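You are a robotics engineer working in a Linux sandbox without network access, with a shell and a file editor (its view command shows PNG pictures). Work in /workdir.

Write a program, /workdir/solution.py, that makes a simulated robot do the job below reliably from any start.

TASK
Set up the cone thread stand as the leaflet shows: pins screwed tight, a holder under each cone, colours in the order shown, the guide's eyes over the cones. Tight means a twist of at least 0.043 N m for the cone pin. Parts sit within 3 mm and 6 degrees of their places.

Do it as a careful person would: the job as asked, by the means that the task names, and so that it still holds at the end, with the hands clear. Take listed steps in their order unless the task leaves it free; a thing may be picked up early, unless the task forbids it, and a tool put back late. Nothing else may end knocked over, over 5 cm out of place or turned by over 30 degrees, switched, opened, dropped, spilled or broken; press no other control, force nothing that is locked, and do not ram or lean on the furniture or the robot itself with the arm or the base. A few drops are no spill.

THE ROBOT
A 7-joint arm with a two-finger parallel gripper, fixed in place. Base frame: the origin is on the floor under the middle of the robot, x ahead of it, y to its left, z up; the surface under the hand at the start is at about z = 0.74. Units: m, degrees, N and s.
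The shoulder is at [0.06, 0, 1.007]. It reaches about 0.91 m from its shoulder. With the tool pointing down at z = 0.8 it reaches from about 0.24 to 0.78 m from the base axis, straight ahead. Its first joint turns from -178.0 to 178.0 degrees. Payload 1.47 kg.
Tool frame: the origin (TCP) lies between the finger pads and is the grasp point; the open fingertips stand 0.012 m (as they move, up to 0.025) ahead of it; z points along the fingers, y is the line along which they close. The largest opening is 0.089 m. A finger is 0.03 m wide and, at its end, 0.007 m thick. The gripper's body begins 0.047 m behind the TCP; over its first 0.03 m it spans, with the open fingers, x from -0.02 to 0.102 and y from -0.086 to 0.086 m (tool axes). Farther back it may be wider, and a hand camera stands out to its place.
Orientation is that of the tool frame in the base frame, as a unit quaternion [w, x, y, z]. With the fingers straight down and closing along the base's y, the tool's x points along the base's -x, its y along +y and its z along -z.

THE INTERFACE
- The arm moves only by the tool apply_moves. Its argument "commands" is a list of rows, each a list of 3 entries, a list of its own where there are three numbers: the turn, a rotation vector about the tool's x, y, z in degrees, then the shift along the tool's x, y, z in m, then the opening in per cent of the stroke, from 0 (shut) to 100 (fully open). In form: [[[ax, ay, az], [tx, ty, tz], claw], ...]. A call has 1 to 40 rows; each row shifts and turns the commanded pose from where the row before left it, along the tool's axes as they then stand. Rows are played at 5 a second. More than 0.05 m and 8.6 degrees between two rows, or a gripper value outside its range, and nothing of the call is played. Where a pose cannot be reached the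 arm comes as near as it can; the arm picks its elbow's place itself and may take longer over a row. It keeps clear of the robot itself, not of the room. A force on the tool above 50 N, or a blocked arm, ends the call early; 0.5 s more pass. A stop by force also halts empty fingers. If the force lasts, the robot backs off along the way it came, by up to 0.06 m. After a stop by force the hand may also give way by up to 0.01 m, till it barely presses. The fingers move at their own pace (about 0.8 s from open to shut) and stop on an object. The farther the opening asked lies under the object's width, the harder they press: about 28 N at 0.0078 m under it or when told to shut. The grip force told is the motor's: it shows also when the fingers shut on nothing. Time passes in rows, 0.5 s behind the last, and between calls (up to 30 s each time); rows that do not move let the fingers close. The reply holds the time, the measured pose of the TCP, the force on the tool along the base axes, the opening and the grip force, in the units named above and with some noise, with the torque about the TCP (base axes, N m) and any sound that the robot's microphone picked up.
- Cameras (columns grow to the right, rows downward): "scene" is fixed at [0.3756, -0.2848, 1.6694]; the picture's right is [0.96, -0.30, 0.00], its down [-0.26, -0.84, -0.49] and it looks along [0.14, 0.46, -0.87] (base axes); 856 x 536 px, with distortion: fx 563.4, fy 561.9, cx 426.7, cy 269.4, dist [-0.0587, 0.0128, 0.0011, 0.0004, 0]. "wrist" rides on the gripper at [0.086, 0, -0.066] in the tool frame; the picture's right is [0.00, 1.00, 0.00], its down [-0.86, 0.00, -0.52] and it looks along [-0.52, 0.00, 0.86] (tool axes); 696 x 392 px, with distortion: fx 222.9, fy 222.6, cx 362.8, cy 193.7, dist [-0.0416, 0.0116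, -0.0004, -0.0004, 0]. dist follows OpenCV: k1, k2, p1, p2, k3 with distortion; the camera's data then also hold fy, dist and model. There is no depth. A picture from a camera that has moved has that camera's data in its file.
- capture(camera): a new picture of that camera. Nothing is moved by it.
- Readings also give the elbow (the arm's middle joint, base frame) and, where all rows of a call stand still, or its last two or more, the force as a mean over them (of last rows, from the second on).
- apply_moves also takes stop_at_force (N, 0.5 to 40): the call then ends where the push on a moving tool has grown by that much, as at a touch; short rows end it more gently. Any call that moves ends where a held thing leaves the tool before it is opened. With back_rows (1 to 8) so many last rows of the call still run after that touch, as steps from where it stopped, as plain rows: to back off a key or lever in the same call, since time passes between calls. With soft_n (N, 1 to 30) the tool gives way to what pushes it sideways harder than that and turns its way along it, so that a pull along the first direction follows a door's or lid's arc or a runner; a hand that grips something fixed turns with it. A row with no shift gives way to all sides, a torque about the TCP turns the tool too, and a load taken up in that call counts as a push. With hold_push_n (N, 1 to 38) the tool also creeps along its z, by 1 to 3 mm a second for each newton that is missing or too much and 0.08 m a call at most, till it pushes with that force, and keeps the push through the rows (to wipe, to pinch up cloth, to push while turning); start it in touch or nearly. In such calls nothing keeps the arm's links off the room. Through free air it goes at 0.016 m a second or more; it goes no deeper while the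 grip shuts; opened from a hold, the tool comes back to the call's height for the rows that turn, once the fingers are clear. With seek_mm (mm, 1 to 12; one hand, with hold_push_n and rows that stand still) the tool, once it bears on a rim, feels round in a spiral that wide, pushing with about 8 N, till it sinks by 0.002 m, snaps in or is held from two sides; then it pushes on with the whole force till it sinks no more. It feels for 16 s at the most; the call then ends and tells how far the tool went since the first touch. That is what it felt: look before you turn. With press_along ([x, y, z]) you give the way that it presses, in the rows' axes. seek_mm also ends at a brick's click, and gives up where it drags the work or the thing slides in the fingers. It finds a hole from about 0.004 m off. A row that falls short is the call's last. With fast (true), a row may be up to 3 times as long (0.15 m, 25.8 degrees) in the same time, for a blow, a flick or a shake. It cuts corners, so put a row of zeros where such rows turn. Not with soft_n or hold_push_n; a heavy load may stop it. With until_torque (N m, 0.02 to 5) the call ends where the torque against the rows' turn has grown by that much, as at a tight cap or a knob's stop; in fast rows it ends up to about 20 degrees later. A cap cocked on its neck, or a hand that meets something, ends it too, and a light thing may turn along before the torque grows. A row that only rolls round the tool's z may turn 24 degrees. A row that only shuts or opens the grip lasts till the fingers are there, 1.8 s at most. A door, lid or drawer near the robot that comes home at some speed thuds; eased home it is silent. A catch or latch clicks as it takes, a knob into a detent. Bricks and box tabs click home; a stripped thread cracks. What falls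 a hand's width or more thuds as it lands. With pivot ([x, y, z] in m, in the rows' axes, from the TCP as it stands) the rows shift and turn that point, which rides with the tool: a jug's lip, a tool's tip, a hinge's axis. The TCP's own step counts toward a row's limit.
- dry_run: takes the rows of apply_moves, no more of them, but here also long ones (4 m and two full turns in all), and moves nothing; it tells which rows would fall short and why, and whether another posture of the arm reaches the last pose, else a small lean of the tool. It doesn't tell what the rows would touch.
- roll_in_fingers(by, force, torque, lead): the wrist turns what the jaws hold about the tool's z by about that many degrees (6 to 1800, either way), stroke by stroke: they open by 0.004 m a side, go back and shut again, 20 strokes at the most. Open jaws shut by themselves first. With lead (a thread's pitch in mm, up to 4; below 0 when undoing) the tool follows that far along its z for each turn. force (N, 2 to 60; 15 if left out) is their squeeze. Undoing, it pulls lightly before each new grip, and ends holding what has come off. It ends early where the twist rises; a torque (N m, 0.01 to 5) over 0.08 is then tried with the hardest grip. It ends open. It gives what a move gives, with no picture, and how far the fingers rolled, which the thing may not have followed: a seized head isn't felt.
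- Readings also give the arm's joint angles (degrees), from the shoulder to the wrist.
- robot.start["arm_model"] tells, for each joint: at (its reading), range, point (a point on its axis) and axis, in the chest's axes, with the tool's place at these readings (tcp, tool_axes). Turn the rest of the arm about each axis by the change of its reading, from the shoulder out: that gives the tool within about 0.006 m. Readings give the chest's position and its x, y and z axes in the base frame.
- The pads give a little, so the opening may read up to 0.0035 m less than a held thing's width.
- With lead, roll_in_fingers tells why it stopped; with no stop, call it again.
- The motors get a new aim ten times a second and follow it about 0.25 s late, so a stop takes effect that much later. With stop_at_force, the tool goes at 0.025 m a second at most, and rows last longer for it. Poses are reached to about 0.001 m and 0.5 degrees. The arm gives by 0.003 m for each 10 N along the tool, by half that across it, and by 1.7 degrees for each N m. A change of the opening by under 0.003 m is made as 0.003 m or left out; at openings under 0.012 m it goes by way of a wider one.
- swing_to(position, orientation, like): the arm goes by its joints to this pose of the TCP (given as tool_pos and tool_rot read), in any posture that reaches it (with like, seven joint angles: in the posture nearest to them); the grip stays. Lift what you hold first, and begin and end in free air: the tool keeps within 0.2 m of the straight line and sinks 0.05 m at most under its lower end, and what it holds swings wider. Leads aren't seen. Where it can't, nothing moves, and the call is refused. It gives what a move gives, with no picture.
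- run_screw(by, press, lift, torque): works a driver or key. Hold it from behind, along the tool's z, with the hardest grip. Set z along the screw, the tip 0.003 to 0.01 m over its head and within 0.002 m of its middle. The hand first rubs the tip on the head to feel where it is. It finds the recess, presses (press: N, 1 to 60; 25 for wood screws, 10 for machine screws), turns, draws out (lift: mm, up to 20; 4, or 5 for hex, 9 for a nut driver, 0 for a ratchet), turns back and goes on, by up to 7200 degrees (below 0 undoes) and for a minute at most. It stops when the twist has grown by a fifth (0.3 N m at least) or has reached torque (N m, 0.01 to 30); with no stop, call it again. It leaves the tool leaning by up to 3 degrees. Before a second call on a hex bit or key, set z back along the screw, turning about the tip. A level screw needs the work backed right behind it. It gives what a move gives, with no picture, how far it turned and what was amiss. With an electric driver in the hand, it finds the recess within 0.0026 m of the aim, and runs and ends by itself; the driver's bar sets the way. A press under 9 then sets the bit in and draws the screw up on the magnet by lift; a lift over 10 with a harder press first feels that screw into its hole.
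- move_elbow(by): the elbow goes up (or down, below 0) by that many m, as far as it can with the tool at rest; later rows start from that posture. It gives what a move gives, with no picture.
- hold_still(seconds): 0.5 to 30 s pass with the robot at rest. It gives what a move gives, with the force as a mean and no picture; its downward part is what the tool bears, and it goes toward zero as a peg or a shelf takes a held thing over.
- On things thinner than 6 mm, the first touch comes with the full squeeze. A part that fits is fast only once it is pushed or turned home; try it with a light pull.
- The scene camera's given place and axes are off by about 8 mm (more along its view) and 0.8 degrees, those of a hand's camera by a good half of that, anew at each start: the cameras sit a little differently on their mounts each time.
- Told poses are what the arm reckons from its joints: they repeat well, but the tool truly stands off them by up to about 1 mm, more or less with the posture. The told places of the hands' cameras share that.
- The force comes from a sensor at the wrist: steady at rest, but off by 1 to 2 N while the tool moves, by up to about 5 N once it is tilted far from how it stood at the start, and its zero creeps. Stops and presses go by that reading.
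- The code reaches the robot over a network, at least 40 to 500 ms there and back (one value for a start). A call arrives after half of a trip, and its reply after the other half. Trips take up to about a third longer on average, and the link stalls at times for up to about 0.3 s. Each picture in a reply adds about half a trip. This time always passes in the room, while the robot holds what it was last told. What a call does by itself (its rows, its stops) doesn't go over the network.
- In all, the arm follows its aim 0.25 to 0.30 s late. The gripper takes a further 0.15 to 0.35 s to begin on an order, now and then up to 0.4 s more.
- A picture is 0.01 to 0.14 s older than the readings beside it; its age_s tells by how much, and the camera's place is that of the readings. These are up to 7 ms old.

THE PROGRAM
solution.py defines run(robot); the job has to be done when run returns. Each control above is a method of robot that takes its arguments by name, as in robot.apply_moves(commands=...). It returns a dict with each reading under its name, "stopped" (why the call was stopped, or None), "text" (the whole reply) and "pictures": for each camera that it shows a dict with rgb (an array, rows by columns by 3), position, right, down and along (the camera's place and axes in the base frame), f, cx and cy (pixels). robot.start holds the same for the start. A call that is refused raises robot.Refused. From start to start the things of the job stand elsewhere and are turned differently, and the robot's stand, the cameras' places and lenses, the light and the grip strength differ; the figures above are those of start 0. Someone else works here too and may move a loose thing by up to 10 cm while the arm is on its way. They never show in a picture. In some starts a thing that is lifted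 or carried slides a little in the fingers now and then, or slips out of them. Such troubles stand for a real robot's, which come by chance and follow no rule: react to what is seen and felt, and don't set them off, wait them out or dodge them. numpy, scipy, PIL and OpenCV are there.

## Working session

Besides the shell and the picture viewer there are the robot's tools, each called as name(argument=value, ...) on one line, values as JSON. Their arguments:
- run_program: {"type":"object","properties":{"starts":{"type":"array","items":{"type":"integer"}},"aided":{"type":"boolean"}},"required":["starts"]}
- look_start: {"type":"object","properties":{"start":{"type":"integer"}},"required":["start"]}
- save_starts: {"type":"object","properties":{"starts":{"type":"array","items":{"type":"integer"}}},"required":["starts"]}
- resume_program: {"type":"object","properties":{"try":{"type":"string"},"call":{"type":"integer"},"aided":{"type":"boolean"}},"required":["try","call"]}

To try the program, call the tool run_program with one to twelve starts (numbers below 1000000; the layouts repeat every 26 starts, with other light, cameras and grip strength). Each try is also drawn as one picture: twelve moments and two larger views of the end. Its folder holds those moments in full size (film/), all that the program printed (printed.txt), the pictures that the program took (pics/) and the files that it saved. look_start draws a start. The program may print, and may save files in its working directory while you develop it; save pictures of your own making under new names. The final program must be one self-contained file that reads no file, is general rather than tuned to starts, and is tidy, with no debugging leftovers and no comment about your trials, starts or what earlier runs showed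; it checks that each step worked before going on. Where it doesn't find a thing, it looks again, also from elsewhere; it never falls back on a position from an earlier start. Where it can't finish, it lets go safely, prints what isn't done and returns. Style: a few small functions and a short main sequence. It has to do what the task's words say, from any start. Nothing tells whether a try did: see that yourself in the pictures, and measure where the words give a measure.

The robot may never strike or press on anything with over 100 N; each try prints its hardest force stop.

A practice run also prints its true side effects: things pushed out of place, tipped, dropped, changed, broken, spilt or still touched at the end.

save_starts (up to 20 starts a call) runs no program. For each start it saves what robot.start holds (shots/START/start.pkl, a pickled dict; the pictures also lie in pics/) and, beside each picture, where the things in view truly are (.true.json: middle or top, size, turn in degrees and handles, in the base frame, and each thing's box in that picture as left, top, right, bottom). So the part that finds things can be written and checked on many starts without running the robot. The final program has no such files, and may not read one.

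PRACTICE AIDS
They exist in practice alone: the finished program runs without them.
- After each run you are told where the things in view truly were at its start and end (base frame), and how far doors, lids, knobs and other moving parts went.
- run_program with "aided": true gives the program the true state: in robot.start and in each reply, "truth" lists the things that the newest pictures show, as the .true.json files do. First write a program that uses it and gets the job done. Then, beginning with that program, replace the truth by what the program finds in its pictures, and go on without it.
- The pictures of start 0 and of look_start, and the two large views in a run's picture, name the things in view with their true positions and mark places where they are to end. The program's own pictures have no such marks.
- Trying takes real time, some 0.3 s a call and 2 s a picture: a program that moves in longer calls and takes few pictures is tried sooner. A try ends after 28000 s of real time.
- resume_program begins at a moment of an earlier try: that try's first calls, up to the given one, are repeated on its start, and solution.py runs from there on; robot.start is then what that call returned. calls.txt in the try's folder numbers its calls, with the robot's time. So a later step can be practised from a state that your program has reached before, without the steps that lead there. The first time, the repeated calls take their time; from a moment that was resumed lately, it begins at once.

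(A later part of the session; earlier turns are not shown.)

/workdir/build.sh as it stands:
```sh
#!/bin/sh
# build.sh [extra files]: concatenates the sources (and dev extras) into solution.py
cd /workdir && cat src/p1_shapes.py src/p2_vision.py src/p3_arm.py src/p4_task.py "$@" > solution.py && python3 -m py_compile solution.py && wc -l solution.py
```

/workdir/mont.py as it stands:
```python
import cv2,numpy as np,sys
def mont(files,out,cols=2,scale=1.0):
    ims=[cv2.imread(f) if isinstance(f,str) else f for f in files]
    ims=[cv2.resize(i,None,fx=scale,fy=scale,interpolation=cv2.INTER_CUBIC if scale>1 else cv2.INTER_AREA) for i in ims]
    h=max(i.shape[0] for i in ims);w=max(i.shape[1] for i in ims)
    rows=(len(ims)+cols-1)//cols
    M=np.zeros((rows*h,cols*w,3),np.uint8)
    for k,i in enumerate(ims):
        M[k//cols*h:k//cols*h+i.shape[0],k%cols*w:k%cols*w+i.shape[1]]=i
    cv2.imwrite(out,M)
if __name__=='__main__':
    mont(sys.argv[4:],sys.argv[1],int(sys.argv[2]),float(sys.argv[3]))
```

run_program(starts=[3000,3001,3002,3003,3004,3005,3006,3007,3008,3009,3010,3011])

```text
start 3000: the program ran to its end; ended at 1133 s after 463 calls; force stops 0; side effects: none; picture: runs/039_start3000/film.png
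truly, at the start (base frame, m): cone stand base middle [0.521, 0.313, 0.764], turned -97.0 degrees; cone holder middle [0.667, 0.064, 0.757], turned -153.0 degrees; thread cone middle [0.675, 0.384, 0.79], turned 78.0 degrees; cone holder middle [0.662, 0.285, 0.757], turned -83.0 degrees; thread cone middle [0.434, 0.12, 0.79], turned -102.0 degrees; cone holder middle [0.493, 0.031, 0.757], turned -6.0 degrees; thread cone middle [0.394, 0.313, 0.79], turned -84.0 degrees; square mast middle [0.6, 0.475, 0.834], turned -90.0 degrees; thread guide middle [0.543, 0.621, 0.753], turned -16.0 degrees; cone pin middle [0.46, 0.475, 0.784], turned -90.0 degrees; cone pin middle [0.505, 0.475, 0.784], turned -90.0 degrees; cone pin middle [0.55, 0.475, 0.784], turned -90.0 degrees; plain roller middle [0.51, -0.11, 0.758], turned -90.0 degrees
truly, at the end (base frame, m): cone stand base middle [0.52, 0.313, 0.764], turned -97.0 degrees; cone holder middle [0.511, 0.395, 0.775], turned -73.0 degrees; thread cone middle [0.512, 0.396, 0.812], turned 101.0 degrees; cone holder middle [0.493, 0.236, 0.775], turned -105.0 degrees; thread cone middle [0.503, 0.316, 0.812], turned -64.0 degrees; cone holder middle [0.501, 0.316, 0.775], turned 26.0 degrees; thread cone middle [0.494, 0.237, 0.812], turned -87.0 degrees; square mast middle [0.561, 0.308, 0.848], turned -97.0 degrees; thread guide middle [0.535, 0.311, 0.931], turned -97.0 degrees; cone stand leaflet middle [0.879, 0.274, 0.873], turned -91.0 degrees
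truly, parts that move: pink mailer right inner wall turns from 90 (shut) to 0 (open) degrees: 0 at the start, 0 to 0 on the way, 0 at the end
Trying again, as the guide isn't where it was.

start 3001: the program ran to its end; ended at 1038 s after 497 calls; force stops 0; side effects: none; picture: runs/039_start3001/film.png
truly, at the start (base frame, m): cone stand base middle [0.345, 0.371, 0.764], turned -49.0 degrees; cone holder middle [0.659, 0.232, 0.757], turned -23.0 degrees; thread cone middle [0.612, 0.371, 0.79], turned -67.0 degrees; cone holder middle [0.531, 0.096, 0.757], turned 84.0 degrees; thread cone middle [0.402, 0.156, 0.79], turned 53.0 degrees; cone holder middle [0.583, 0.274, 0.757], turned 22.0 degrees; thread cone middle [0.45, 0.529, 0.79], turned -132.0 degrees; square mast middle [0.301, 0.548, 0.834], turned -45.0 degrees; thread guide middle [0.17, 0.612, 0.753], turned -168.0 degrees; cone pin middle [0.202, 0.449, 0.784], turned -45.0 degrees; cone pin middle [0.233, 0.481, 0.784], turned -45.0 degrees; cone pin middle [0.265, 0.513, 0.784], turned -45.0 degrees; plain roller middle [0.651, 0.07, 0.758], turned -45.0 degrees; leader roller middle [0.696, 0.037, 0.758], turned -45.0 degrees; leader roller middle [0.736, -0.003, 0.758], turned -45.0 degrees; plain roller middle [0.77, -0.048, 0.758], turned -45.0 degrees
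truly, at the end (base frame, m): cone stand base middle [0.344, 0.371, 0.764], turned -49.0 degrees; cone holder middle [0.383, 0.298, 0.775], turned -25.0 degrees; thread cone middle [0.276, 0.42, 0.812], turned 19.0 degrees; cone holder middle [0.277, 0.419, 0.775], turned 142.0 degrees; thread cone middle [0.328, 0.36, 0.812], turned 145.0 degrees; thread cone middle [0.383, 0.299, 0.812], turned 49.0 degrees; square mast middle [0.375, 0.398, 0.848], turned -49.0 degrees; thread guide middle [0.355, 0.381, 0.93], turned -49.0 degrees; cone pin middle [0.277, 0.419, 0.79], turned 14.0 degrees; cone pin middle [0.33, 0.359, 0.79], turned -33.0 degrees; cone stand leaflet middle [0.64, 0.594, 0.873], turned -46.0 degrees
truly, parts that move: pink mailer right inner wall turns from 90 (shut) to 0 (open) degrees: 0 at the start, 0 to 0 on the way, 0 at the end
Trying again, as the pin slipped out.

start 3002: the program ran to its end; ended at 948 s after 467 calls; force stops 0; side effects: none; picture: runs/039_start3002/film.png
truly, at the start (base frame, m): cone stand base middle [0.486, 0.235, 0.764], turned 166.0 degrees; cone holder middle [0.526, -0.038, 0.757], turned -148.0 degrees; thread cone middle [0.703, 0.391, 0.79], turned 30.0 degrees; cone holder middle [0.695, 0.15, 0.757], turned -146.0 degrees; thread cone middle [0.417, 0.084, 0.79], turned 93.0 degrees; cone holder middle [0.674, 0.04, 0.757], turned 118.0 degrees; thread cone middle [0.565, 0.08, 0.79], turned -29.0 degrees; square mast middle [0.6, 0.475, 0.834], turned -90.0 degrees; thread guide middle [0.525, 0.609, 0.753], turned 73.0 degrees; cone pin middle [0.46, 0.475, 0.784], turned -90.0 degrees; cone pin middle [0.505, 0.475, 0.784], turned -90.0 degrees; cone pin middle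 [0.55, 0.475, 0.784], turned -90.0 degrees; plain roller middle [0.51, -0.11, 0.758], turned -90.0 degrees; leader roller middle [0.518, -0.166, 0.758], turned -90.0 degrees; leader roller middle [0.518, -0.222, 0.758], turned -90.0 degrees; plain roller middle [0.51, -0.278, 0.758], turned -90.0 degrees
truly, at the end (base frame, m): cone stand base middle [0.486, 0.235, 0.764], turned 166.0 degrees; cone holder middle [0.569, 0.234, 0.775], turned -148.0 degrees; thread cone middle [0.57, 0.235, 0.812], turned 31.0 degrees; cone holder middle [0.491, 0.253, 0.775], turned -168.0 degrees; thread cone middle [0.493, 0.254, 0.812], turned 94.0 degrees; cone holder middle [0.413, 0.273, 0.775], turned 119.0 degrees; thread cone middle [0.414, 0.273, 0.812], turned -44.0 degrees; square mast middle [0.477, 0.195, 0.848], turned -104.0 degrees; thread guide middle [0.483, 0.221, 0.931], turned 166.0 degrees; cone pin middle [0.491, 0.253, 0.79], turned -104.0 degrees; cone pin middle [0.413, 0.273, 0.79], turned -133.0 degrees; plain roller middle [0.51, -0.11, 0.758], turned -90.0 degrees
truly, parts that move: pink mailer right inner wall turns from 90 (shut) to 0 (open) degrees: 0 at the start, 0 to 0 on the way, 0 at the end; pink mailer right lid wing turns from 90 (shut) to 0 (open) degrees: 0 at the start, 0 to 0 on the way, 0 at the end

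start 3003: the program ran to its end; ended at 927 s after 464 calls; force stops 0; side effects: none; picture: runs/039_start3003/film.png
truly, at the start (base frame, m): cone stand base middle [0.521, 0.359, 0.764], turned -82.0 degrees; cone holder middle [0.348, 0.211, 0.757], turned -7.0 degrees; thread cone middle [0.735, 0.178, 0.79], turned 6.0 degrees; cone holder middle [0.389, 0.331, 0.757], turned 63.0 degrees; thread cone middle [0.485, 0.01, 0.79], turned 159.0 degrees; cone holder middle [0.719, 0.075, 0.757], turned -156.0 degrees; thread cone middle [0.694, 0.275, 0.79], turned 50.0 degrees; square mast middle [0.6, 0.525, 0.834], turned -90.0 degrees; thread guide middle [0.482, 0.664, 0.753], turned -108.0 degrees; cone pin middle [0.46, 0.525, 0.784], turned -90.0 degrees; cone pin middle [0.505, 0.525, 0.784], turned -90.0 degrees; cone pin middle [0.55, 0.525, 0.784], turned -90.0 degrees; plain roller middle [0.51, -0.06, 0.758], turned -90.0 degrees
truly, at the end (base frame, m): cone stand base middle [0.521, 0.358, 0.764], turned -82.0 degrees; cone holder middle [0.491, 0.435, 0.775], turned 2.0 degrees; thread cone middle [0.491, 0.436, 0.812], turned 90.0 degrees; cone holder middle [0.502, 0.356, 0.775], turned 56.0 degrees; thread cone middle [0.503, 0.356, 0.812], turned -130.0 degrees; cone holder middle [0.513, 0.276, 0.775], turned -117.0 degrees; thread cone middle [0.514, 0.277, 0.812], turned 118.0 degrees; square mast middle [0.561, 0.364, 0.848], turned -82.0 degrees; thread guide middle [0.535, 0.36, 0.931], turned -82.0 degrees; cone pin middle [0.491, 0.435, 0.79], turned -36.0 degrees; cone pin middle [0.502, 0.355, 0.79], turned -55.0 degrees; cone stand leaflet middle [0.871, 0.447, 0.873], turned -89.0 degrees
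truly, parts that move: pink mailer right inner wall turns from 90 (shut) to 0 (open) degrees: 0 at the start, 0 to 0 on the way, 0 at the end
Trying again, as the pin slipped out.
Trying again, as the orange cone slipped out.

start 3004: the program ran to its end; ended at 938 s after 470 calls; force stops 0; side effects: none; picture: runs/039_start3004/film.png
truly, at the start (base frame, m): cone stand base middle [0.579, 0.304, 0.764], turned 162.0 degrees; cone holder middle [0.396, -0.272, 0.757], turned 120.0 degrees; thread cone middle [0.564, -0.106, 0.79], turned -61.0 degrees; cone holder middle [0.638, -0.333, 0.757], turned 4.0 degrees; thread cone middle [0.431, -0.09, 0.79], turned 37.0 degrees; cone holder middle [0.64, -0.013, 0.757], turned -145.0 degrees; thread cone middle [0.476, 0.033, 0.79], turned -44.0 degrees; square mast middle [0.6, 0.175, 0.834], turned -90.0 degrees; thread guide middle [0.364, 0.079, 0.753], turned -91.0 degrees; cone pin middle [0.46, 0.175, 0.784], turned -90.0 degrees; cone pin middle [0.505, 0.175, 0.784], turned -90.0 degrees; cone pin middle [0.55, 0.175, 0.784], turned -90.0 degrees; address label middle [0.623, 0.48, 0.815], turned -90.0 degrees; binding pack middle [0.42, 0.485, 0.748], turned -6.0 degrees; label feeder middle [0.661, 0.48, 0.777], turned -90.0 degrees
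truly, at the end (base frame, m): cone stand base middle [0.579, 0.305, 0.764], turned 162.0 degrees; cone holder middle [0.585, 0.323, 0.775], turned -151.0 degrees; thread cone middle [0.663, 0.299, 0.812], turned -4.0 degrees; cone holder middle [0.661, 0.298, 0.775], turned 61.0 degrees; thread cone middle [0.586, 0.323, 0.812], turned 49.0 degrees; cone holder middle [0.509, 0.348, 0.775], turned -102.0 degrees; thread cone middle [0.51, 0.349, 0.812], turned -48.0 degrees; square mast middle [0.566, 0.266, 0.848], turned -18.0 degrees; thread guide middle [0.575, 0.291, 0.93], turned 162.0 degrees; cone pin middle [0.661, 0.298, 0.79], turned -76.0 degrees; address label middle [0.623, 0.48, 0.815], turned -90.0 degrees; label feeder middle [0.661, 0.48, 0.777], turned -90.0 degrees; binding pack middle [0.42, 0.485, 0.748], turned -6.0 degrees
truly, parts that move: pink mailer right front ear turns from 90 (shut) to 0 (open) degrees: -0 at the start, -0 to -0 on the way, -0 at the end; pink mailer right inner wall turns from 90 (shut) to 0 (open) degrees: 0 at the start, 0 to 0 on the way, 0 at the end; pink mailer right wall top turns from 90 (shut) to 0 (open) degrees: 0 at the start, 0 to 0 on the way, 0 at the end
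Trying again, as the cream cone isn't where it was.

start 3005: the program ran to its end; ended at 1125 s after 603 calls; force stops 0; side effects: none; picture: runs/039_start3005/film.png
truly, at the start (base frame, m): cone stand base middle [0.369, 0.571, 0.764], turned -36.0 degrees; cone holder middle [0.43, 0.259, 0.757], turned 94.0 degrees; thread cone middle [0.559, 0.474, 0.79], turned 104.0 degrees; cone holder middle [0.548, 0.274, 0.757], turned 121.0 degrees; thread cone middle [0.467, 0.377, 0.79], turned -152.0 degrees; cone holder middle [0.65, 0.403, 0.757], turned 31.0 degrees; thread cone middle [0.374, 0.351, 0.79], turned -130.0 degrees; square mast middle [0.23, 0.689, 0.834], turned -45.0 degrees; thread guide middle [0.158, 0.784, 0.753], turned 151.0 degrees; cone pin middle [0.131, 0.59, 0.784], turned -45.0 degrees; cone pin middle [0.163, 0.622, 0.784], turned -45.0 degrees; cone pin middle [0.194, 0.654, 0.784], turned -45.0 degrees
truly, at the end (base frame, m): cone stand base middle [0.369, 0.571, 0.764], turned -36.0 degrees; cone holder middle [0.357, 0.556, 0.775], turned -168.0 degrees; thread cone middle [0.293, 0.604, 0.812], turned 127.0 degrees; cone holder middle [0.293, 0.604, 0.775], turned 128.0 degrees; thread cone middle [0.357, 0.558, 0.812], turned -82.0 degrees; cone holder middle [0.422, 0.509, 0.775], turned 132.0 degrees; thread cone middle [0.422, 0.51, 0.812], turned 179.0 degrees; square mast middle [0.393, 0.604, 0.848], turned -36.0 degrees; thread guide middle [0.377, 0.583, 0.93], turned -36.0 degrees; cone stand leaflet middle [0.563, 0.723, 0.873], turned -41.0 degrees
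truly, parts that move: pink mailer right inner wall turns from 90 (shut) to 0 (open) degrees: 0 at the start, 0 to 0 on the way, 0 at the end

start 3006: the program ran to its end; ended at 159 s after 63 calls; force stops 0; side effects: none; picture: runs/039_start3006/film.png
truly, at the start (base frame, m): cone stand base middle [0.57, 0.219, 0.764], turned 101.0 degrees; cone holder middle [0.389, 0.346, 0.757], turned -1.0 degrees; thread cone middle [0.473, -0.004, 0.79], turned 139.0 degrees; cone holder middle [0.399, 0.222, 0.757], turned -159.0 degrees; thread cone middle [0.375, 0.054, 0.79], turned 158.0 degrees; cone holder middle [0.622, 0.032, 0.757], turned 144.0 degrees; thread cone middle [0.712, 0.195, 0.79], turned 47.0 degrees; square mast middle [0.6, 0.475, 0.834], turned -90.0 degrees; thread guide middle [0.451, 0.603, 0.753], turned 120.0 degrees; cone pin middle [0.46, 0.475, 0.784], turned -90.0 degrees; cone pin middle [0.505, 0.475, 0.784], turned -90.0 degrees; cone pin middle [0.55, 0.475, 0.784], turned -90.0 degrees; plain roller middle [0.51, -0.11, 0.758], turned -90.0 degrees; leader roller middle [0.518, -0.166, 0.758], turned -90.0 degrees; leader roller middle [0.518, -0.222, 0.758], turned -90.0 degrees; plain roller middle [0.51, -0.278, 0.758], turned -90.0 degrees
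truly, at the end (base frame, m): cone stand base middle [0.57, 0.219, 0.764], turned 101.0 degrees; cone holder middle [0.389, 0.346, 0.757], turned -1.0 degrees; thread cone middle [0.473, -0.004, 0.79], turned 139.0 degrees; cone holder middle [0.399, 0.222, 0.757], turned -159.0 degrees; thread cone middle [0.375, 0.054, 0.79], turned 158.0 degrees; cone holder middle [0.622, 0.032, 0.757], turned 144.0 degrees; thread cone middle [0.712, 0.195, 0.79], turned 47.0 degrees; square mast middle [0.6, 0.475, 0.834], turned -90.0 degrees; thread guide middle [0.451, 0.603, 0.753], turned 120.0 degrees; cone pin middle [0.479, 0.232, 0.745], turned -156.0 degrees; cone pin middle [0.505, 0.475, 0.784], turned -90.0 degrees; cone pin middle [0.55, 0.475, 0.784], turned -90.0 degrees
truly, parts that move: pink mailer right inner wall turns from 90 (shut) to 0 (open) degrees: 0 at the start, 0 to 0 on the way, 0 at the end
Trying again, as the pin slipped out.
Trying again, as the pin couldn't be lined up.
Trying again, as the pin couldn't be lined up.
Trying again, as the pin couldn't be lined up.
Trying again, as the pin couldn't be lined up.
Trying again, as the pin couldn't be lined up.
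Stopped, as the pin couldn't be fitted. Not fitted: pin, pin, pin, holder, holder, holder, cream cone, purple cone, orange cone, mast, guide.

start 3007: the program ran to its end; ended at 1014 s after 456 calls; force stops 0; side effects: none; picture: runs/039_start3007/film.png
truly, at the start (base frame, m): cone stand base middle [0.613, 0.207, 0.764], turned 39.0 degrees; cone holder middle [0.412, 0.107, 0.757], turned -162.0 degrees; thread cone middle [0.483, -0.032, 0.79], turned 37.0 degrees; cone holder middle [0.721, 0.03, 0.757], turned -57.0 degrees; thread cone middle [0.36, -0.078, 0.79], turned -156.0 degrees; cone holder middle [0.619, -0.12, 0.757], turned 48.0 degrees; thread cone middle [0.622, 0.003, 0.79], turned 25.0 degrees; square mast middle [0.6, 0.375, 0.834], turned -90.0 degrees; thread guide middle [0.71, 0.509, 0.753], turned 81.0 degrees; cone pin middle [0.46, 0.375, 0.784], turned -90.0 degrees; cone pin middle [0.505, 0.375, 0.784], turned -90.0 degrees; cone pin middle [0.55, 0.375, 0.784], turned -90.0 degrees
truly, at the end (base frame, m): cone stand base middle [0.614, 0.208, 0.764], turned 39.0 degrees; cone holder middle [0.564, 0.143, 0.775], turned -169.0 degrees; thread cone middle [0.564, 0.142, 0.812], turned 62.0 degrees; cone holder middle [0.688, 0.244, 0.775], turned -91.0 degrees; thread cone middle [0.627, 0.194, 0.812], turned -132.0 degrees; cone holder middle [0.626, 0.193, 0.775], turned -19.0 degrees; thread cone middle [0.688, 0.244, 0.812], turned 28.0 degrees; square mast middle [0.588, 0.239, 0.848], turned -51.0 degrees; thread guide middle [0.605, 0.219, 0.93], turned 39.0 degrees; cone pin middle [0.564, 0.142, 0.79], turned -95.0 degrees; cone pin middle [0.688, 0.243, 0.79], turned -110.0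 degrees; cone stand leaflet middle [0.873, 0.179, 0.873], turned -88.0 degrees
truly, parts that move: pink mailer right inner wall turns from 90 (shut) to 0 (open) degrees: 0 at the start, 0 to 0 on the way, 0 at the end
Trying again, as the purple cone or its neighbour has been moved.
Trying again, as the orange cone slipped out.

start 3008: the program ran to its end; ended at 1011 s after 507 calls; force stops 0; side effects: none; picture: runs/039_start3008/film.png
truly, at the start (base frame, m): cone stand base middle [0.573, 0.301, 0.764], turned -47.0 degrees; cone holder middle [0.38, 0.281, 0.757], turned 17.0 degrees; thread cone middle [0.618, 0.041, 0.79], turned 130.0 degrees; cone holder middle [0.385, 0.089, 0.757], turned 3.0 degrees; thread cone middle [0.369, 0.453, 0.79], turned 106.0 degrees; cone holder middle [0.726, -0.012, 0.757], turned 172.0 degrees; thread cone middle [0.492, 0.048, 0.79], turned -86.0 degrees; square mast middle [0.6, 0.525, 0.834], turned -90.0 degrees; thread guide middle [0.515, 0.677, 0.753], turned -152.0 degrees; cone pin middle [0.46, 0.525, 0.784], turned -90.0 degrees; cone pin middle [0.505, 0.525, 0.784], turned -90.0 degrees; cone pin middle [0.55, 0.525, 0.784], turned -90.0 degrees; plain roller middle [0.51, -0.06, 0.758], turned -90.0 degrees; leader roller middle [0.518, -0.116, 0.758], turned -90.0 degrees; leader roller middle [0.518, -0.172, 0.758], turned -90.0 degrees; plain roller middle [0.51, -0.228, 0.758], turned -90.0 degrees
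truly, at the end (base frame, m): cone stand base middle [0.573, 0.301, 0.764], turned -47.0 degrees; cone holder middle [0.505, 0.346, 0.775], turned -24.0 degrees; thread cone middle [0.506, 0.347, 0.812], turned 178.0 degrees; cone holder middle [0.56, 0.288, 0.775], turned -16.0 degrees; thread cone middle [0.56, 0.287, 0.812], turned 60.0 degrees; cone holder middle [0.615, 0.23, 0.775], turned 154.0 degrees; thread cone middle [0.615, 0.23, 0.812], turned -103.0 degrees; square mast middle [0.603, 0.329, 0.848], turned -137.0 degrees; thread guide middle [0.584, 0.311, 0.93], turned -47.0 degrees; cone pin middle [0.505, 0.346, 0.79], turned -61.0 degrees; cone pin middle [0.56, 0.288, 0.79], turned -121.0 degrees; cone stand leaflet middle [0.827, 0.294, 0.873], turned -89.0 degrees
truly, parts that move: pink mailer right inner wall turns from 90 (shut) to 0 (open) degrees: 0 at the start, 0 to 0 on the way, 0 at the end
Trying again, as the purple cone slipped out.

start 3009: the program ran to its end; ended at 943 s after 455 calls; force stops 0; side effects: none; picture: runs/039_start3009/film.png
truly, at the start (base frame, m): cone stand base middle [0.634, 0.176, 0.764], turned -103.0 degrees; cone holder middle [0.527, -0.108, 0.757], turned 146.0 degrees; thread cone middle [0.478, 0.129, 0.79], turned 41.0 degrees; cone holder middle [0.398, 0.129, 0.757], turned 92.0 degrees; thread cone middle [0.765, 0.059, 0.79], turned -93.0 degrees; cone holder middle [0.488, 0.007, 0.757], turned 113.0 degrees; thread cone middle [0.651, -0.021, 0.79], turned -146.0 degrees; square mast middle [0.65, 0.375, 0.834], turned -90.0 degrees; thread guide middle [0.539, 0.507, 0.753], turned 167.0 degrees; cone pin middle [0.51, 0.375, 0.784], turned -90.0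 degrees; cone pin middle [0.555, 0.375, 0.784], turned -90.0 degrees; cone pin middle [0.6, 0.375, 0.784], turned -90.0 degrees
truly, at the end (base frame, m): cone stand base middle [0.634, 0.176, 0.764], turned -103.0 degrees; cone holder middle [0.633, 0.258, 0.775], turned 164.0 degrees; thread cone middle [0.634, 0.259, 0.812], turned 58.0 degrees; cone holder middle [0.597, 0.102, 0.775], turned -175.0 degrees; thread cone middle [0.616, 0.181, 0.812], turned -30.0 degrees; cone holder middle [0.615, 0.18, 0.775], turned 161.0 degrees; thread cone middle [0.597, 0.103, 0.812], turned -98.0 degrees; square mast middle [0.674, 0.167, 0.848], turned -103.0 degrees; thread guide middle [0.648, 0.173, 0.931], turned -102.0 degrees; cone pin middle [0.633, 0.258, 0.79], turned -73.0 degrees; cone pin middle [0.615, 0.18, 0.79], turned -73.0 degrees; cone stand leaflet middle [0.918, 0.278, 0.873], turned -91.0 degrees
truly, parts that move: pink mailer right inner wall turns from 90 (shut) to 0 (open) degrees: 0 at the start, 0 to 0 on the way, 0 at the end

start 3010: the program ran to its end; ended at 1015 s after 446 calls; force stops 0; side effects: none; picture: runs/039_start3010/film.png
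truly, at the start (base frame, m): cone stand base middle [0.302, 0.441, 0.764], turned -51.0 degrees; cone holder middle [0.219, 0.306, 0.757], turned 80.0 degrees; thread cone middle [0.297, 0.2, 0.79], turned -94.0 degrees; cone holder middle [0.39, 0.262, 0.757], turned 130.0 degrees; thread cone middle [0.16, 0.405, 0.79], turned -38.0 degrees; cone holder middle [0.389, 0.535, 0.757], turned -136.0 degrees; thread cone middle [0.354, 0.614, 0.79], turned 67.0 degrees; square mast middle [0.23, 0.619, 0.834], turned -45.0 degrees; thread guide middle [0.061, 0.675, 0.753], turned 124.0 degrees; cone pin middle [0.131, 0.52, 0.784], turned -45.0 degrees; cone pin middle [0.163, 0.552, 0.784], turned -45.0 degrees; cone pin middle [0.194, 0.583, 0.784], turned -45.0 degrees; plain roller middle [0.58, 0.141, 0.758], turned -45.0 degrees; cone stand leaflet middle [0.527, 0.681, 0.873], turned -49.0 degrees
truly, at the end (base frame, m): cone stand base middle [0.302, 0.441, 0.764], turned -51.0 degrees; cone holder middle [0.287, 0.43, 0.775], turned 71.0 degrees; thread cone middle [0.237, 0.491, 0.812], turned -99.0 degrees; cone holder middle [0.237, 0.492, 0.775], turned 152.0 degrees; thread cone middle [0.287, 0.431, 0.812], turned -30.0 degrees; cone holder middle [0.337, 0.367, 0.775], turned -155.0 degrees; thread cone middle [0.337, 0.367, 0.812], turned 121.0 degrees; square mast middle [0.334, 0.467, 0.848], turned -51.0 degrees; thread guide middle [0.313, 0.45, 0.93], turned -51.0 degrees; cone pin middle [0.337, 0.367, 0.79], turned -37.0 degrees; cone stand leaflet middle [0.527, 0.681, 0.873], turned -49.0 degrees
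truly, parts that move: pink mailer right inner wall turns from 90 (shut) to 0 (open) degrees: 0 at the start, 0 to 0 on the way, 0 at the end
Trying again, as the holder or its neighbour has been moved.

start 3011: the program ran to its end; ended at 1638 s after 881 calls; force stops 0; side effects: none; picture: runs/039_start3011/film.png
truly, at the start (base frame, m): cone stand base middle [0.628, 0.31, 0.764], turned 5.0 degrees; cone holder middle [0.433, 0.271, 0.757], turned 7.0 degrees; thread cone middle [0.683, 0.048, 0.79], turned -98.0 degrees; cone holder middle [0.558, -0.018, 0.757], turned 167.0 degrees; thread cone middle [0.489, 0.177, 0.79], turned -20.0 degrees; cone holder middle [0.688, 0.182, 0.757], turned -166.0 degrees; thread cone middle [0.47, 0.013, 0.79], turned 106.0 degrees; square mast middle [0.65, 0.475, 0.834], turned -90.0 degrees; thread guide middle [0.663, 0.607, 0.753], turned 179.0 degrees; cone pin middle [0.51, 0.475, 0.784], turned -90.0 degrees; cone pin middle [0.555, 0.475, 0.784], turned -90.0 degrees; cone pin middle [0.6, 0.475, 0.784], turned -90.0 degrees
truly, at the end (base frame, m): cone stand base middle [0.628, 0.31, 0.764], turned 5.0 degrees; cone holder middle [0.71, 0.298, 0.775], turned 57.0 degrees; thread cone middle [0.552, 0.286, 0.812], turned -64.0 degrees; cone holder middle [0.63, 0.292, 0.775], turned -149.0 degrees; thread cone middle [0.63, 0.293, 0.812], turned -15.0 degrees; cone holder middle [0.551, 0.285, 0.775], turned -160.0 degrees; thread cone middle [0.711, 0.299, 0.812], turned 81.0 degrees; square mast middle [0.424, 0.36, 0.755], turned 81.0 degrees; thread guide middle [0.663, 0.607, 0.753], turned 179.0 degrees; plain roller middle [0.56, -0.11, 0.758], turned -90.0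 degrees; leader roller middle [0.568, -0.166, 0.758], turned -90.0 degrees; leader roller middle [0.568, -0.222, 0.758], turned -90.0 degrees; plain roller middle [0.56, -0.278, 0.758], turned -90.0 degrees
truly, parts that move: pink mailer right inner wall turns from 90 (shut) to 0 (open) degrees: 0 at the start, 0 to 0 on the way, 0 at the end
Trying again, as the holder or its neighbour has been moved.
Trying again, as the mast wasn't found.
Trying again, as the mast wasn't found.
Trying again, as the mast wasn't found.
Trying again, as the mast wasn't found.
Trying again, as the mast wasn't found.
Stopped, as the mast couldn't be fitted. Not fitted: mast, guide.
```

View /workdir/runs/039_start3006/film.png

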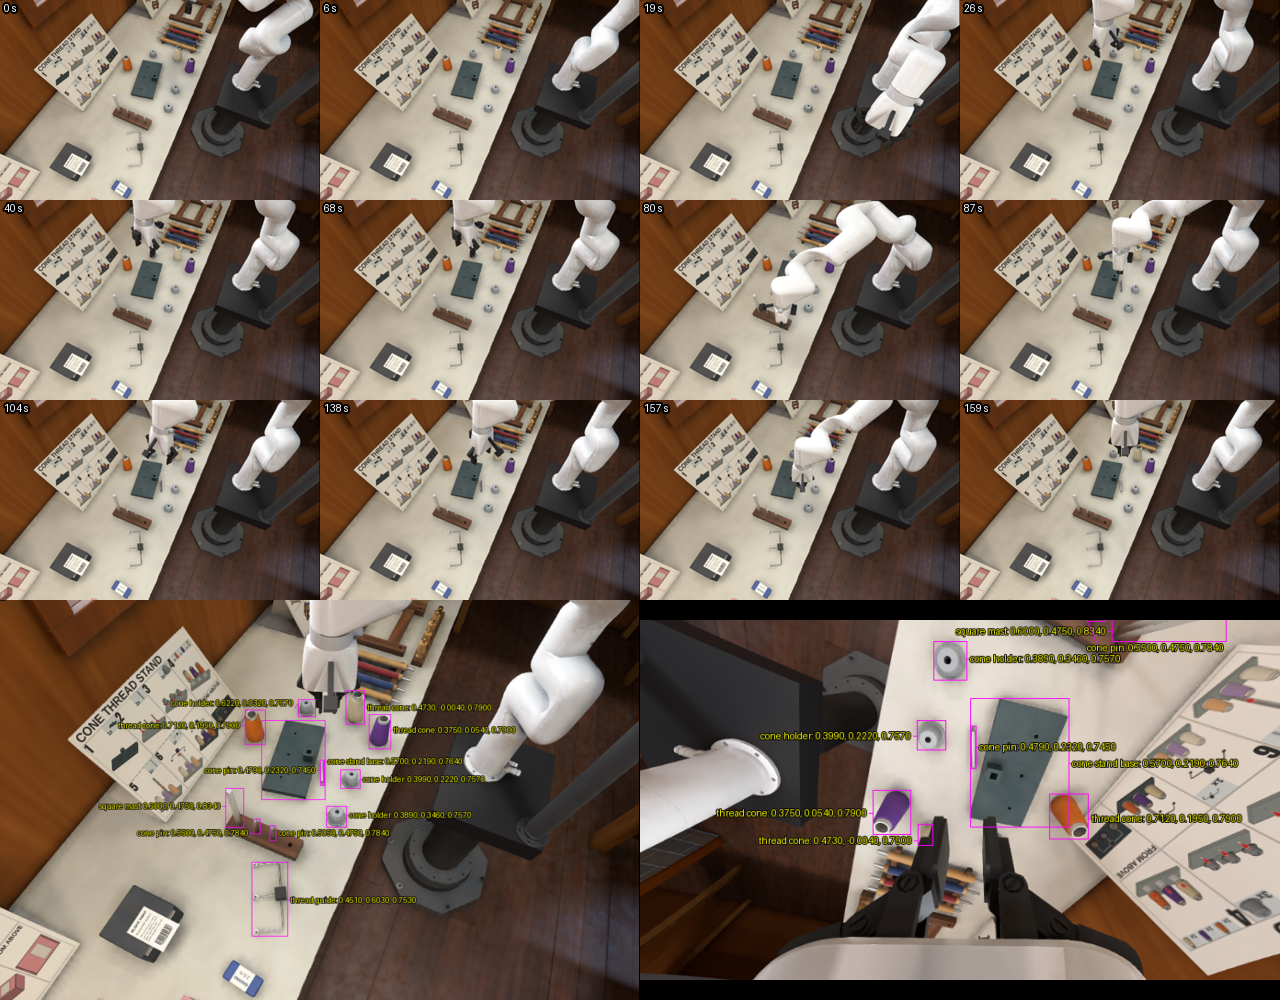

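```bash
cd /workdir && cp solution.py tmp/solution_039.py && cut -c1-220 runs/039_start3006/calls.txt | tail -45; ls runs/039_start3006/pics | head -80; cat dev/mkstate.py
```

```text
19 25.7 s capture
20 26.1 s dry_run
21 29.9 s apply_moves
22 30.1 s capture
23 30.4 s dry_run
24 34.3 s apply_moves
25 34.5 s capture
26 34.8 s dry_run
27 38.7 s apply_moves
28 39.9 s move_elbow
29 40.0 s capture
30 67.8 s dry_run
31 73.7 s apply_moves
32 73.8 s capture
33 76.6 s apply_moves
34 79.7 s apply_moves
35 81.2 s apply_moves
36 82.9 s apply_moves
37 83.7 s dry_run
38 87.0 s apply_moves
39 88.7 s apply_moves
40 90.2 s apply_moves
41 90.4 s dry_run
42 95.0 s apply_moves
43 95.2 s capture
44 95.5 s dry_run
45 99.4 s apply_moves
46 99.6 s capture
47 99.9 s dry_run
48 103.8 s apply_moves
49 103.9 s capture
50 104.2 s dry_run
51 108.1 s apply_moves
52 108.3 s capture
53 138.5 s dry_run
54 142.4 s apply_moves
55 142.6 s capture
56 145.0 s apply_moves
57 148.1 s apply_moves
58 149.6 s apply_moves
59 151.3 s apply_moves
60 153.8 s apply_moves
61 155.3 s apply_moves
62 156.8 s apply_moves
63 159.1 s apply_moves
000_scene.json
000_scene.png
000_wrist.json
000_wrist.png
005_wrist.json
005_wrist.png
008_wrist.json
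008_wrist.png
012_wrist.json
012_wrist.png
015_wrist.json
015_wrist.png
019_wrist.json
019_wrist.png
023_wrist.json
023_wrist.png
026_wrist.json
026_wrist.png
030_wrist.json
030_wrist.png
035_wrist.json
035_wrist.png
040_wrist.json
040_wrist.png
054_wrist.json
054_wrist.png
057_wrist.json
057_wrist.png
061_wrist.json
061_wrist.png
064_wrist.json
064_wrist.png
068_wrist.json
068_wrist.png
# mkstate.py run call firststep : code that restores the program's knowledge at that call (for resume_program)
import sys,pickle,base64
L=pickle.load(open(f'/workdir/runs/{sys.argv[1]}/looks.pkl','rb'));n=int(sys.argv[2])
l=next((l for l in L if l['n']>n),L[-1]);l={k:l[k] for k in('mount','parts','lost','bare')}
print(f'''
import base64 as _b64
_l=_pk.loads(_b64.b64decode({base64.b64encode(pickle.dumps(l))!r}))
def _survey(s):
    s.mount,s.bare=_l['mount'],_l['bare'];s.arm.claw=100*s.arm.opening/STROKE;_S['n']={n}
    for p,(k,pose,c,f),lost in zip(s.parts,_l['parts'],_l['lost']):
        p.pose,p.lost,p.carrier=pose,lost,f and next(q for q in s.parts if q.kind.name==f)
        if lost:_first.append(p)
_first=[];_eff=Fitter.effort
Fitter.effort=lambda s,p,pl:-1 if p in _first else _eff(s,p,pl)
Bench.survey=_survey;STEPS=STEPS[{sys.argv[3]}:{sys.argv[4] if sys.argv[4:] else ''}]
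''')
```

View /workdir/runs/039_start3011/film.png

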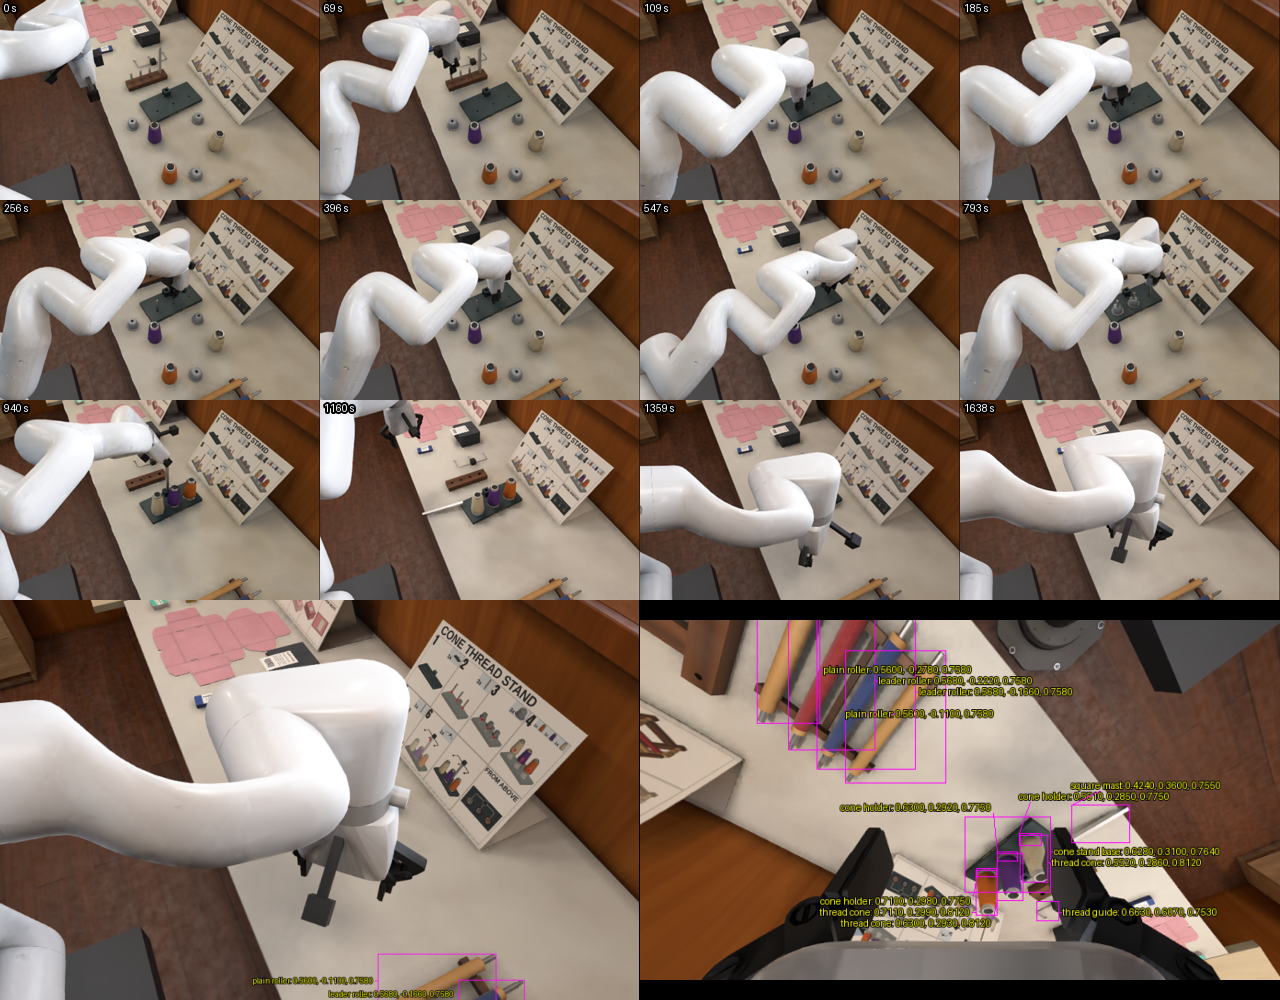

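```bash
cd /workdir && ./build.sh dev/hook.py && ls runs/039_start3011 && grep -c . runs/039_start3011/calls.txt && sed -n 385,470p runs/039_start3011/calls.txt | tr '\n' ';' | sed 's/apply_moves/a/g; s/dry_run/d/g; s/capture/C/g'
```

```text
1618 solution.py
calls.txt
film
film.png
pics
printed.txt
solution.py
881
385 810.7 s a;386 810.7 s C;387 812.5 s d;388 815.5 s a;389 815.5 s C;390 818.1 s a;391 821.1 s a;392 821.1 s C;393 823.2 s a;394 824.8 s a;395 825.5 s d;396 829.8 s a;397 829.8 s C;398 832.2 s a;399 833.4 s a;400 840.1 s a;401 841.3 s a;402 842.7 s a;403 842.7 s C;404 844.6 s d;405 846.8 s a;406 846.8 s C;407 849.4 s a;408 852.4 s a;409 852.5 s C;410 854.5 s a;411 856.1 s a;412 856.8 s d;413 860.5 s a;414 860.6 s C;415 862.8 s a;416 864.0 s a;417 870.6 s a;418 872.0 s a;419 873.3 s a;420 873.4 s C;421 875.2 s d;422 878.7 s a;423 878.8 s C;424 881.0 s a;425 884.0 s a;426 884.1 s C;427 886.4 s a;428 888.0 s a;429 888.8 s d;430 894.1 s a;431 894.2 s C;432 896.4 s a;433 897.6 s a;434 904.4 s a;435 905.8 s a;436 907.2 s a;437 907.2 s C;438 907.6 s d;439 910.5 s a;440 910.5 s C;441 912.6 s a;442 915.6 s a;443 917.2 s a;444 918.7 s a;445 919.0 s d;446 921.6 s a;447 921.7 s C;448 922.4 s d;449 924.2 s a;450 924.2 s C;451 926.1 s a;452 927.3 s a;453 931.1 s a;454 939.7 s a;455 941.5 s a;456 942.9 s a;457 942.9 s C;458 943.1 s d;459 948.3 s a;460 948.4 s C;461 948.5 s d;462 952.3 s a;463 952.3 s C;464 952.5 s d;465 956.2 s a;466 956.3 s C;467 956.5 s d;468 960.2 s a;469 960.3 s C;470 966.7 s d;
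```

run_program(starts=[3006,3011])

```text
start 3006: the program ran to its end; ended at 1001 s after 505 calls; force stops 0; side effects: none; picture: runs/040_start3006/film.png
truly, at the start (base frame, m): cone stand base middle [0.57, 0.219, 0.764], turned 101.0 degrees; cone holder middle [0.389, 0.346, 0.757], turned -1.0 degrees; thread cone middle [0.473, -0.004, 0.79], turned 139.0 degrees; cone holder middle [0.399, 0.222, 0.757], turned -159.0 degrees; thread cone middle [0.375, 0.054, 0.79], turned 158.0 degrees; cone holder middle [0.622, 0.032, 0.757], turned 144.0 degrees; thread cone middle [0.712, 0.195, 0.79], turned 47.0 degrees; square mast middle [0.6, 0.475, 0.834], turned -90.0 degrees; thread guide middle [0.451, 0.603, 0.753], turned 120.0 degrees; cone pin middle [0.46, 0.475, 0.784], turned -90.0 degrees; cone pin middle [0.505, 0.475, 0.784], turned -90.0 degrees; cone pin middle [0.55, 0.475, 0.784], turned -90.0 degrees; plain roller middle [0.51, -0.11, 0.758], turned -90.0 degrees; leader roller middle [0.518, -0.166, 0.758], turned -90.0 degrees; leader roller middle [0.518, -0.222, 0.758], turned -90.0 degrees; plain roller middle [0.51, -0.278, 0.758], turned -90.0 degrees
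truly, at the end (base frame, m): cone stand base middle [0.571, 0.219, 0.764], turned 102.0 degrees; cone holder middle [0.606, 0.144, 0.775], turned -62.0 degrees; thread cone middle [0.607, 0.145, 0.812], turned 147.0 degrees; cone holder middle [0.589, 0.223, 0.775], turned -139.0 degrees; thread cone middle [0.589, 0.223, 0.812], turned -123.0 degrees; cone holder middle [0.574, 0.301, 0.775], turned 171.0 degrees; thread cone middle [0.574, 0.302, 0.812], turned 103.0 degrees; square mast middle [0.53, 0.21, 0.848], turned -79.0 degrees; thread guide middle [0.556, 0.216, 0.93], turned 101.0 degrees; cone pin middle [0.605, 0.144, 0.79], turned -94.0 degrees; cone pin middle [0.589, 0.223, 0.79], turned -108.0 degrees; cone pin middle [0.573, 0.301, 0.79], turned -119.0 degrees; cone stand leaflet middle [0.88, 0.336, 0.873], turned -90.0 degrees; plain roller middle [0.51, -0.11, 0.758], turned -90.0 degrees
truly, parts that move: pink mailer right inner wall turns from 90 (shut) to 0 (open) degrees: 0 at the start, 0 to 0 on the way, 0 at the end
Trying again, as the purple cone slipped out.
cpu 81 troubles [(436, 'the purple cone slipped out'), (436, 'search cone')]

start 3011: the program ran to its end; ended at 1067 s after 519 calls; force stops 0; side effects: none; picture: runs/040_start3011/film.png
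truly, at the start (base frame, m): cone stand base middle [0.628, 0.31, 0.764], turned 5.0 degrees; cone holder middle [0.433, 0.271, 0.757], turned 7.0 degrees; thread cone middle [0.683, 0.048, 0.79], turned -98.0 degrees; cone holder middle [0.558, -0.018, 0.757], turned 167.0 degrees; thread cone middle [0.489, 0.177, 0.79], turned -20.0 degrees; cone holder middle [0.688, 0.182, 0.757], turned -166.0 degrees; thread cone middle [0.47, 0.013, 0.79], turned 106.0 degrees; square mast middle [0.65, 0.475, 0.834], turned -90.0 degrees; thread guide middle [0.663, 0.607, 0.753], turned 179.0 degrees; cone pin middle [0.51, 0.475, 0.784], turned -90.0 degrees; cone pin middle [0.555, 0.475, 0.784], turned -90.0 degrees; cone pin middle [0.6, 0.475, 0.784], turned -90.0 degrees
truly, at the end (base frame, m): cone stand base middle [0.628, 0.311, 0.764], turned 5.0 degrees; cone holder middle [0.71, 0.299, 0.775], turned 57.0 degrees; thread cone middle [0.552, 0.286, 0.812], turned -64.0 degrees; cone holder middle [0.63, 0.292, 0.775], turned -113.0 degrees; thread cone middle [0.631, 0.292, 0.812], turned -15.0 degrees; cone holder middle [0.551, 0.285, 0.775], turned -159.0 degrees; thread cone middle [0.712, 0.3, 0.812], turned 82.0 degrees; square mast middle [0.625, 0.351, 0.848], turned -85.0 degrees; thread guide middle [0.627, 0.325, 0.931], turned 5.0 degrees; cone stand leaflet middle [0.921, 0.296, 0.873], turned -89.0 degrees
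truly, parts that move: pink mailer right inner wall turns from 90 (shut) to 0 (open) degrees: 0 at the start, 0 to 0 on the way, 0 at the end
cpu 96 troubles [(479, 'search guide')]
```

```bash
cd /workdir && ls runs/039_start3011/pics/*wrist.png | sed -n 52,66p; ls runs/039_start3011/film; cat dev/lib.py
```

```text
runs/039_start3011/pics/521_wrist.png
runs/039_start3011/pics/524_wrist.png
runs/039_start3011/pics/527_wrist.png
runs/039_start3011/pics/530_wrist.png
runs/039_start3011/pics/533_wrist.png
runs/039_start3011/pics/537_wrist.png
runs/039_start3011/pics/540_wrist.png
runs/039_start3011/pics/544_wrist.png
runs/039_start3011/pics/548_wrist.png
runs/039_start3011/pics/551_wrist.png
runs/039_start3011/pics/555_wrist.png
runs/039_start3011/pics/559_wrist.png
runs/039_start3011/pics/562_wrist.png
runs/039_start3011/pics/566_wrist.png
runs/039_start3011/pics/570_wrist.png
00_0s.png
01_69s.png
02_109s.png
03_185s.png
04_256s.png
05_396s.png
06_547s.png
07_793s.png
08_940s.png
09_1160s.png
10_1359s.png
11_1638s.png
import sys,pickle,json,time,os
sys.path.insert(0,'/workdir');sys.path.insert(0,'/workdir/dev')
for _f in ('p1_shapes','p2_vision','p3_arm','p4_task'):
    _p=f'/workdir/src/{_f}.py'
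    if os.path.exists(_p): exec(compile(open(_p).read(),_p,'exec'))
from mont import mont
np.set_printoptions(precision=3,suppress=True,linewidth=200)
KN={'cone stand base':BASE,'cone holder':HOLDER,'thread cone':CONE,'square mast':MAST,'cone pin':PIN,'thread guide':GUIDE}
def tool_of(s):
    p=frame(s['tool_pos']);p[:3,:3]=Rotation.from_quat(np.roll(s['tool_rot'],-1)).as_matrix();return p
def true_parts(T):
    out=[]
    for t in T:
        if t['name'] in KN:
            p=frame([*t['centre'][:2],t['foot_top_z'][0]],t['yaw'])
            if t['name']=='thread guide':p=p@frame([0,.0265,0])
            out.append(Part(KN[t['name']],p))
    m=[p for p in out if p.kind is MAST];pins=[p for p in out if p.kind is PIN]
    if m and pins and m[0].position[2]<.75:
        far=max(pins,key=lambda p:norm(p.position-m[0].position))
        out.append(Part(RACK,frame([*m[0].position[:2],TABLE],bearing(m[0].position-far.position))@frame([-.07,0,0])))
    return out
def dataset(s):
    log,T=pickle.load(open(f'/workdir/runs/011_start{s}/log.pkl','rb'))
    return [(tag,View(p,tool_of(st),st['grip_width'],np.eye(4))) for tag,p,st in log],true_parts(T)
def draw(v,parts,scale=2,hand=False,crop=None,edges=False):
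    im=np.ascontiguousarray((np.clip(v.rgb*200,0,255)).astype(np.uint8)[...,::-1]);im=cv2.resize(im,None,fx=scale,fy=scale,interpolation=cv2.INTER_CUBIC)
    def dot(u,c):
        for x,y in (u+.5)*scale-.5:
            if 0<=x<im.shape[1]-1 and 0<=y<im.shape[0]-1: cv2.circle(im,(int(round(x)),int(round(y))),0 if scale<3 else 1,c,-1)
    for p in parts:
        o=[q for q in parts if q is not p]
        dot(outline(v,p,o)[1],(0,255,0))
        if edges:
            e=match_edges(v,p,o,3);dot(e[1][e[3]>.03],(0,0,255))
    if hand:
        for s in hand_solids(round(v.opening/MM))[:-2]:
            dot(v.project(apply(v.tool,s.outline(apply(inv(v.tool),v.eye),.001)[0])),(255,0,255))
    if crop is not None:
        c,h=crop;c=(v.project(np.array(c))*scale).astype(int);h=int(h*scale)
        im=cv2.copyMakeBorder(im,h,h,h,h,0);c=np.clip(c,0,[im.shape[1]-2*h,im.shape[0]-2*h]);im=im[c[1]:c[1]+2*h,c[0]:c[0]+2*h]
    return im
KINDS={k.name:k for k in (BASE,RACK,PIN,HOLDER,CONE,MAST,GUIDE)}
def loadD():
    out=[]
    for d,P in pickle.load(open('/workdir/tmp/D.pkl','rb')):
        v=View.__new__(View);v.__dict__.update(d);v.tones={t:np.pad(f,1) for t,f in tone_maps(v.rgb).items()}
        out.append((v,[Part(KINDS[k],p) for k,p in P]))
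    return out
import glob
def runlooks(name):
    d=f'/workdir/runs/{name}';L=pickle.load(open(d+'/looks.pkl','rb'));F=sorted(f for f in glob.glob(d+'/pics/*_wrist.png') if not os.path.basename(f).startswith('000'))
    F.sort(key=lambda f:int(os.path.basename(f).split('_')[0]))
    out={}
    for l,f in zip(L,F[max(0,len(F)-len(L)):]):
        pic=json.load(open(f[:-3]+'json'));pic['rgb']=cv2.imread(f)[...,::-1].copy()
        l['file']=f;l['pic']=pic;out[l['n']]=l
    return out
def view_of(l):
    v=View(l['pic'],l['tool'],l['opening'],l['mount'])
    P=[Part(KINDS[k],p.copy(),c) for k,p,c,f in l['parts']]
    for p,(k,_,_,f) in zip(P,l['parts']):
        if f:p.carrier=next(q for q in P if q.kind.name==('base' if f is True else f))
    return v,P
def mkparts(L):
    P=[Part(KINDS[k],p.copy(),c) for k,p,c,f in L]
    for p,(k,_,_,f) in zip(P,L):
        if f:p.carrier=next(q for q in P if q.kind.name==f)
    return P
def drops(run='022'):
    out=[]
    for f in sorted(glob.glob(f'/workdir/runs/{run}_start*/keep.pkl')):
        for i,k in enumerate(pickle.load(open(f,'rb'))):
            if k['truth'] and k['truth'][0]['centre'][2]>.7 and norm(np.array(k['truth'][0]['centre'][:2])-k['at'][:2])<.4:
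                k['name']=f.split('start')[1].split('/')[0]+f'.{i}';out.append(k)
    return out
def views_of(k): return [View(p,t,o,k['mount']) for p,t,o in k['views']]
Part.yaw=property(lambda s:bearing(s.pose[:3,0]))
class FakeRobot:
    Refused=ValueError
    start={'tool_pos':[.4,.2,1.08],'tool_rot':[0,0,1,0],'grip_width':.0887}

def dropparts(k):
    P=mkparts(k['parts'])
    if k['name'].startswith('11.'):P=[p for p in P if not(p.kind is CONE and norm(p.position[:2]-[.44,.51])<.06)]
    return P
```

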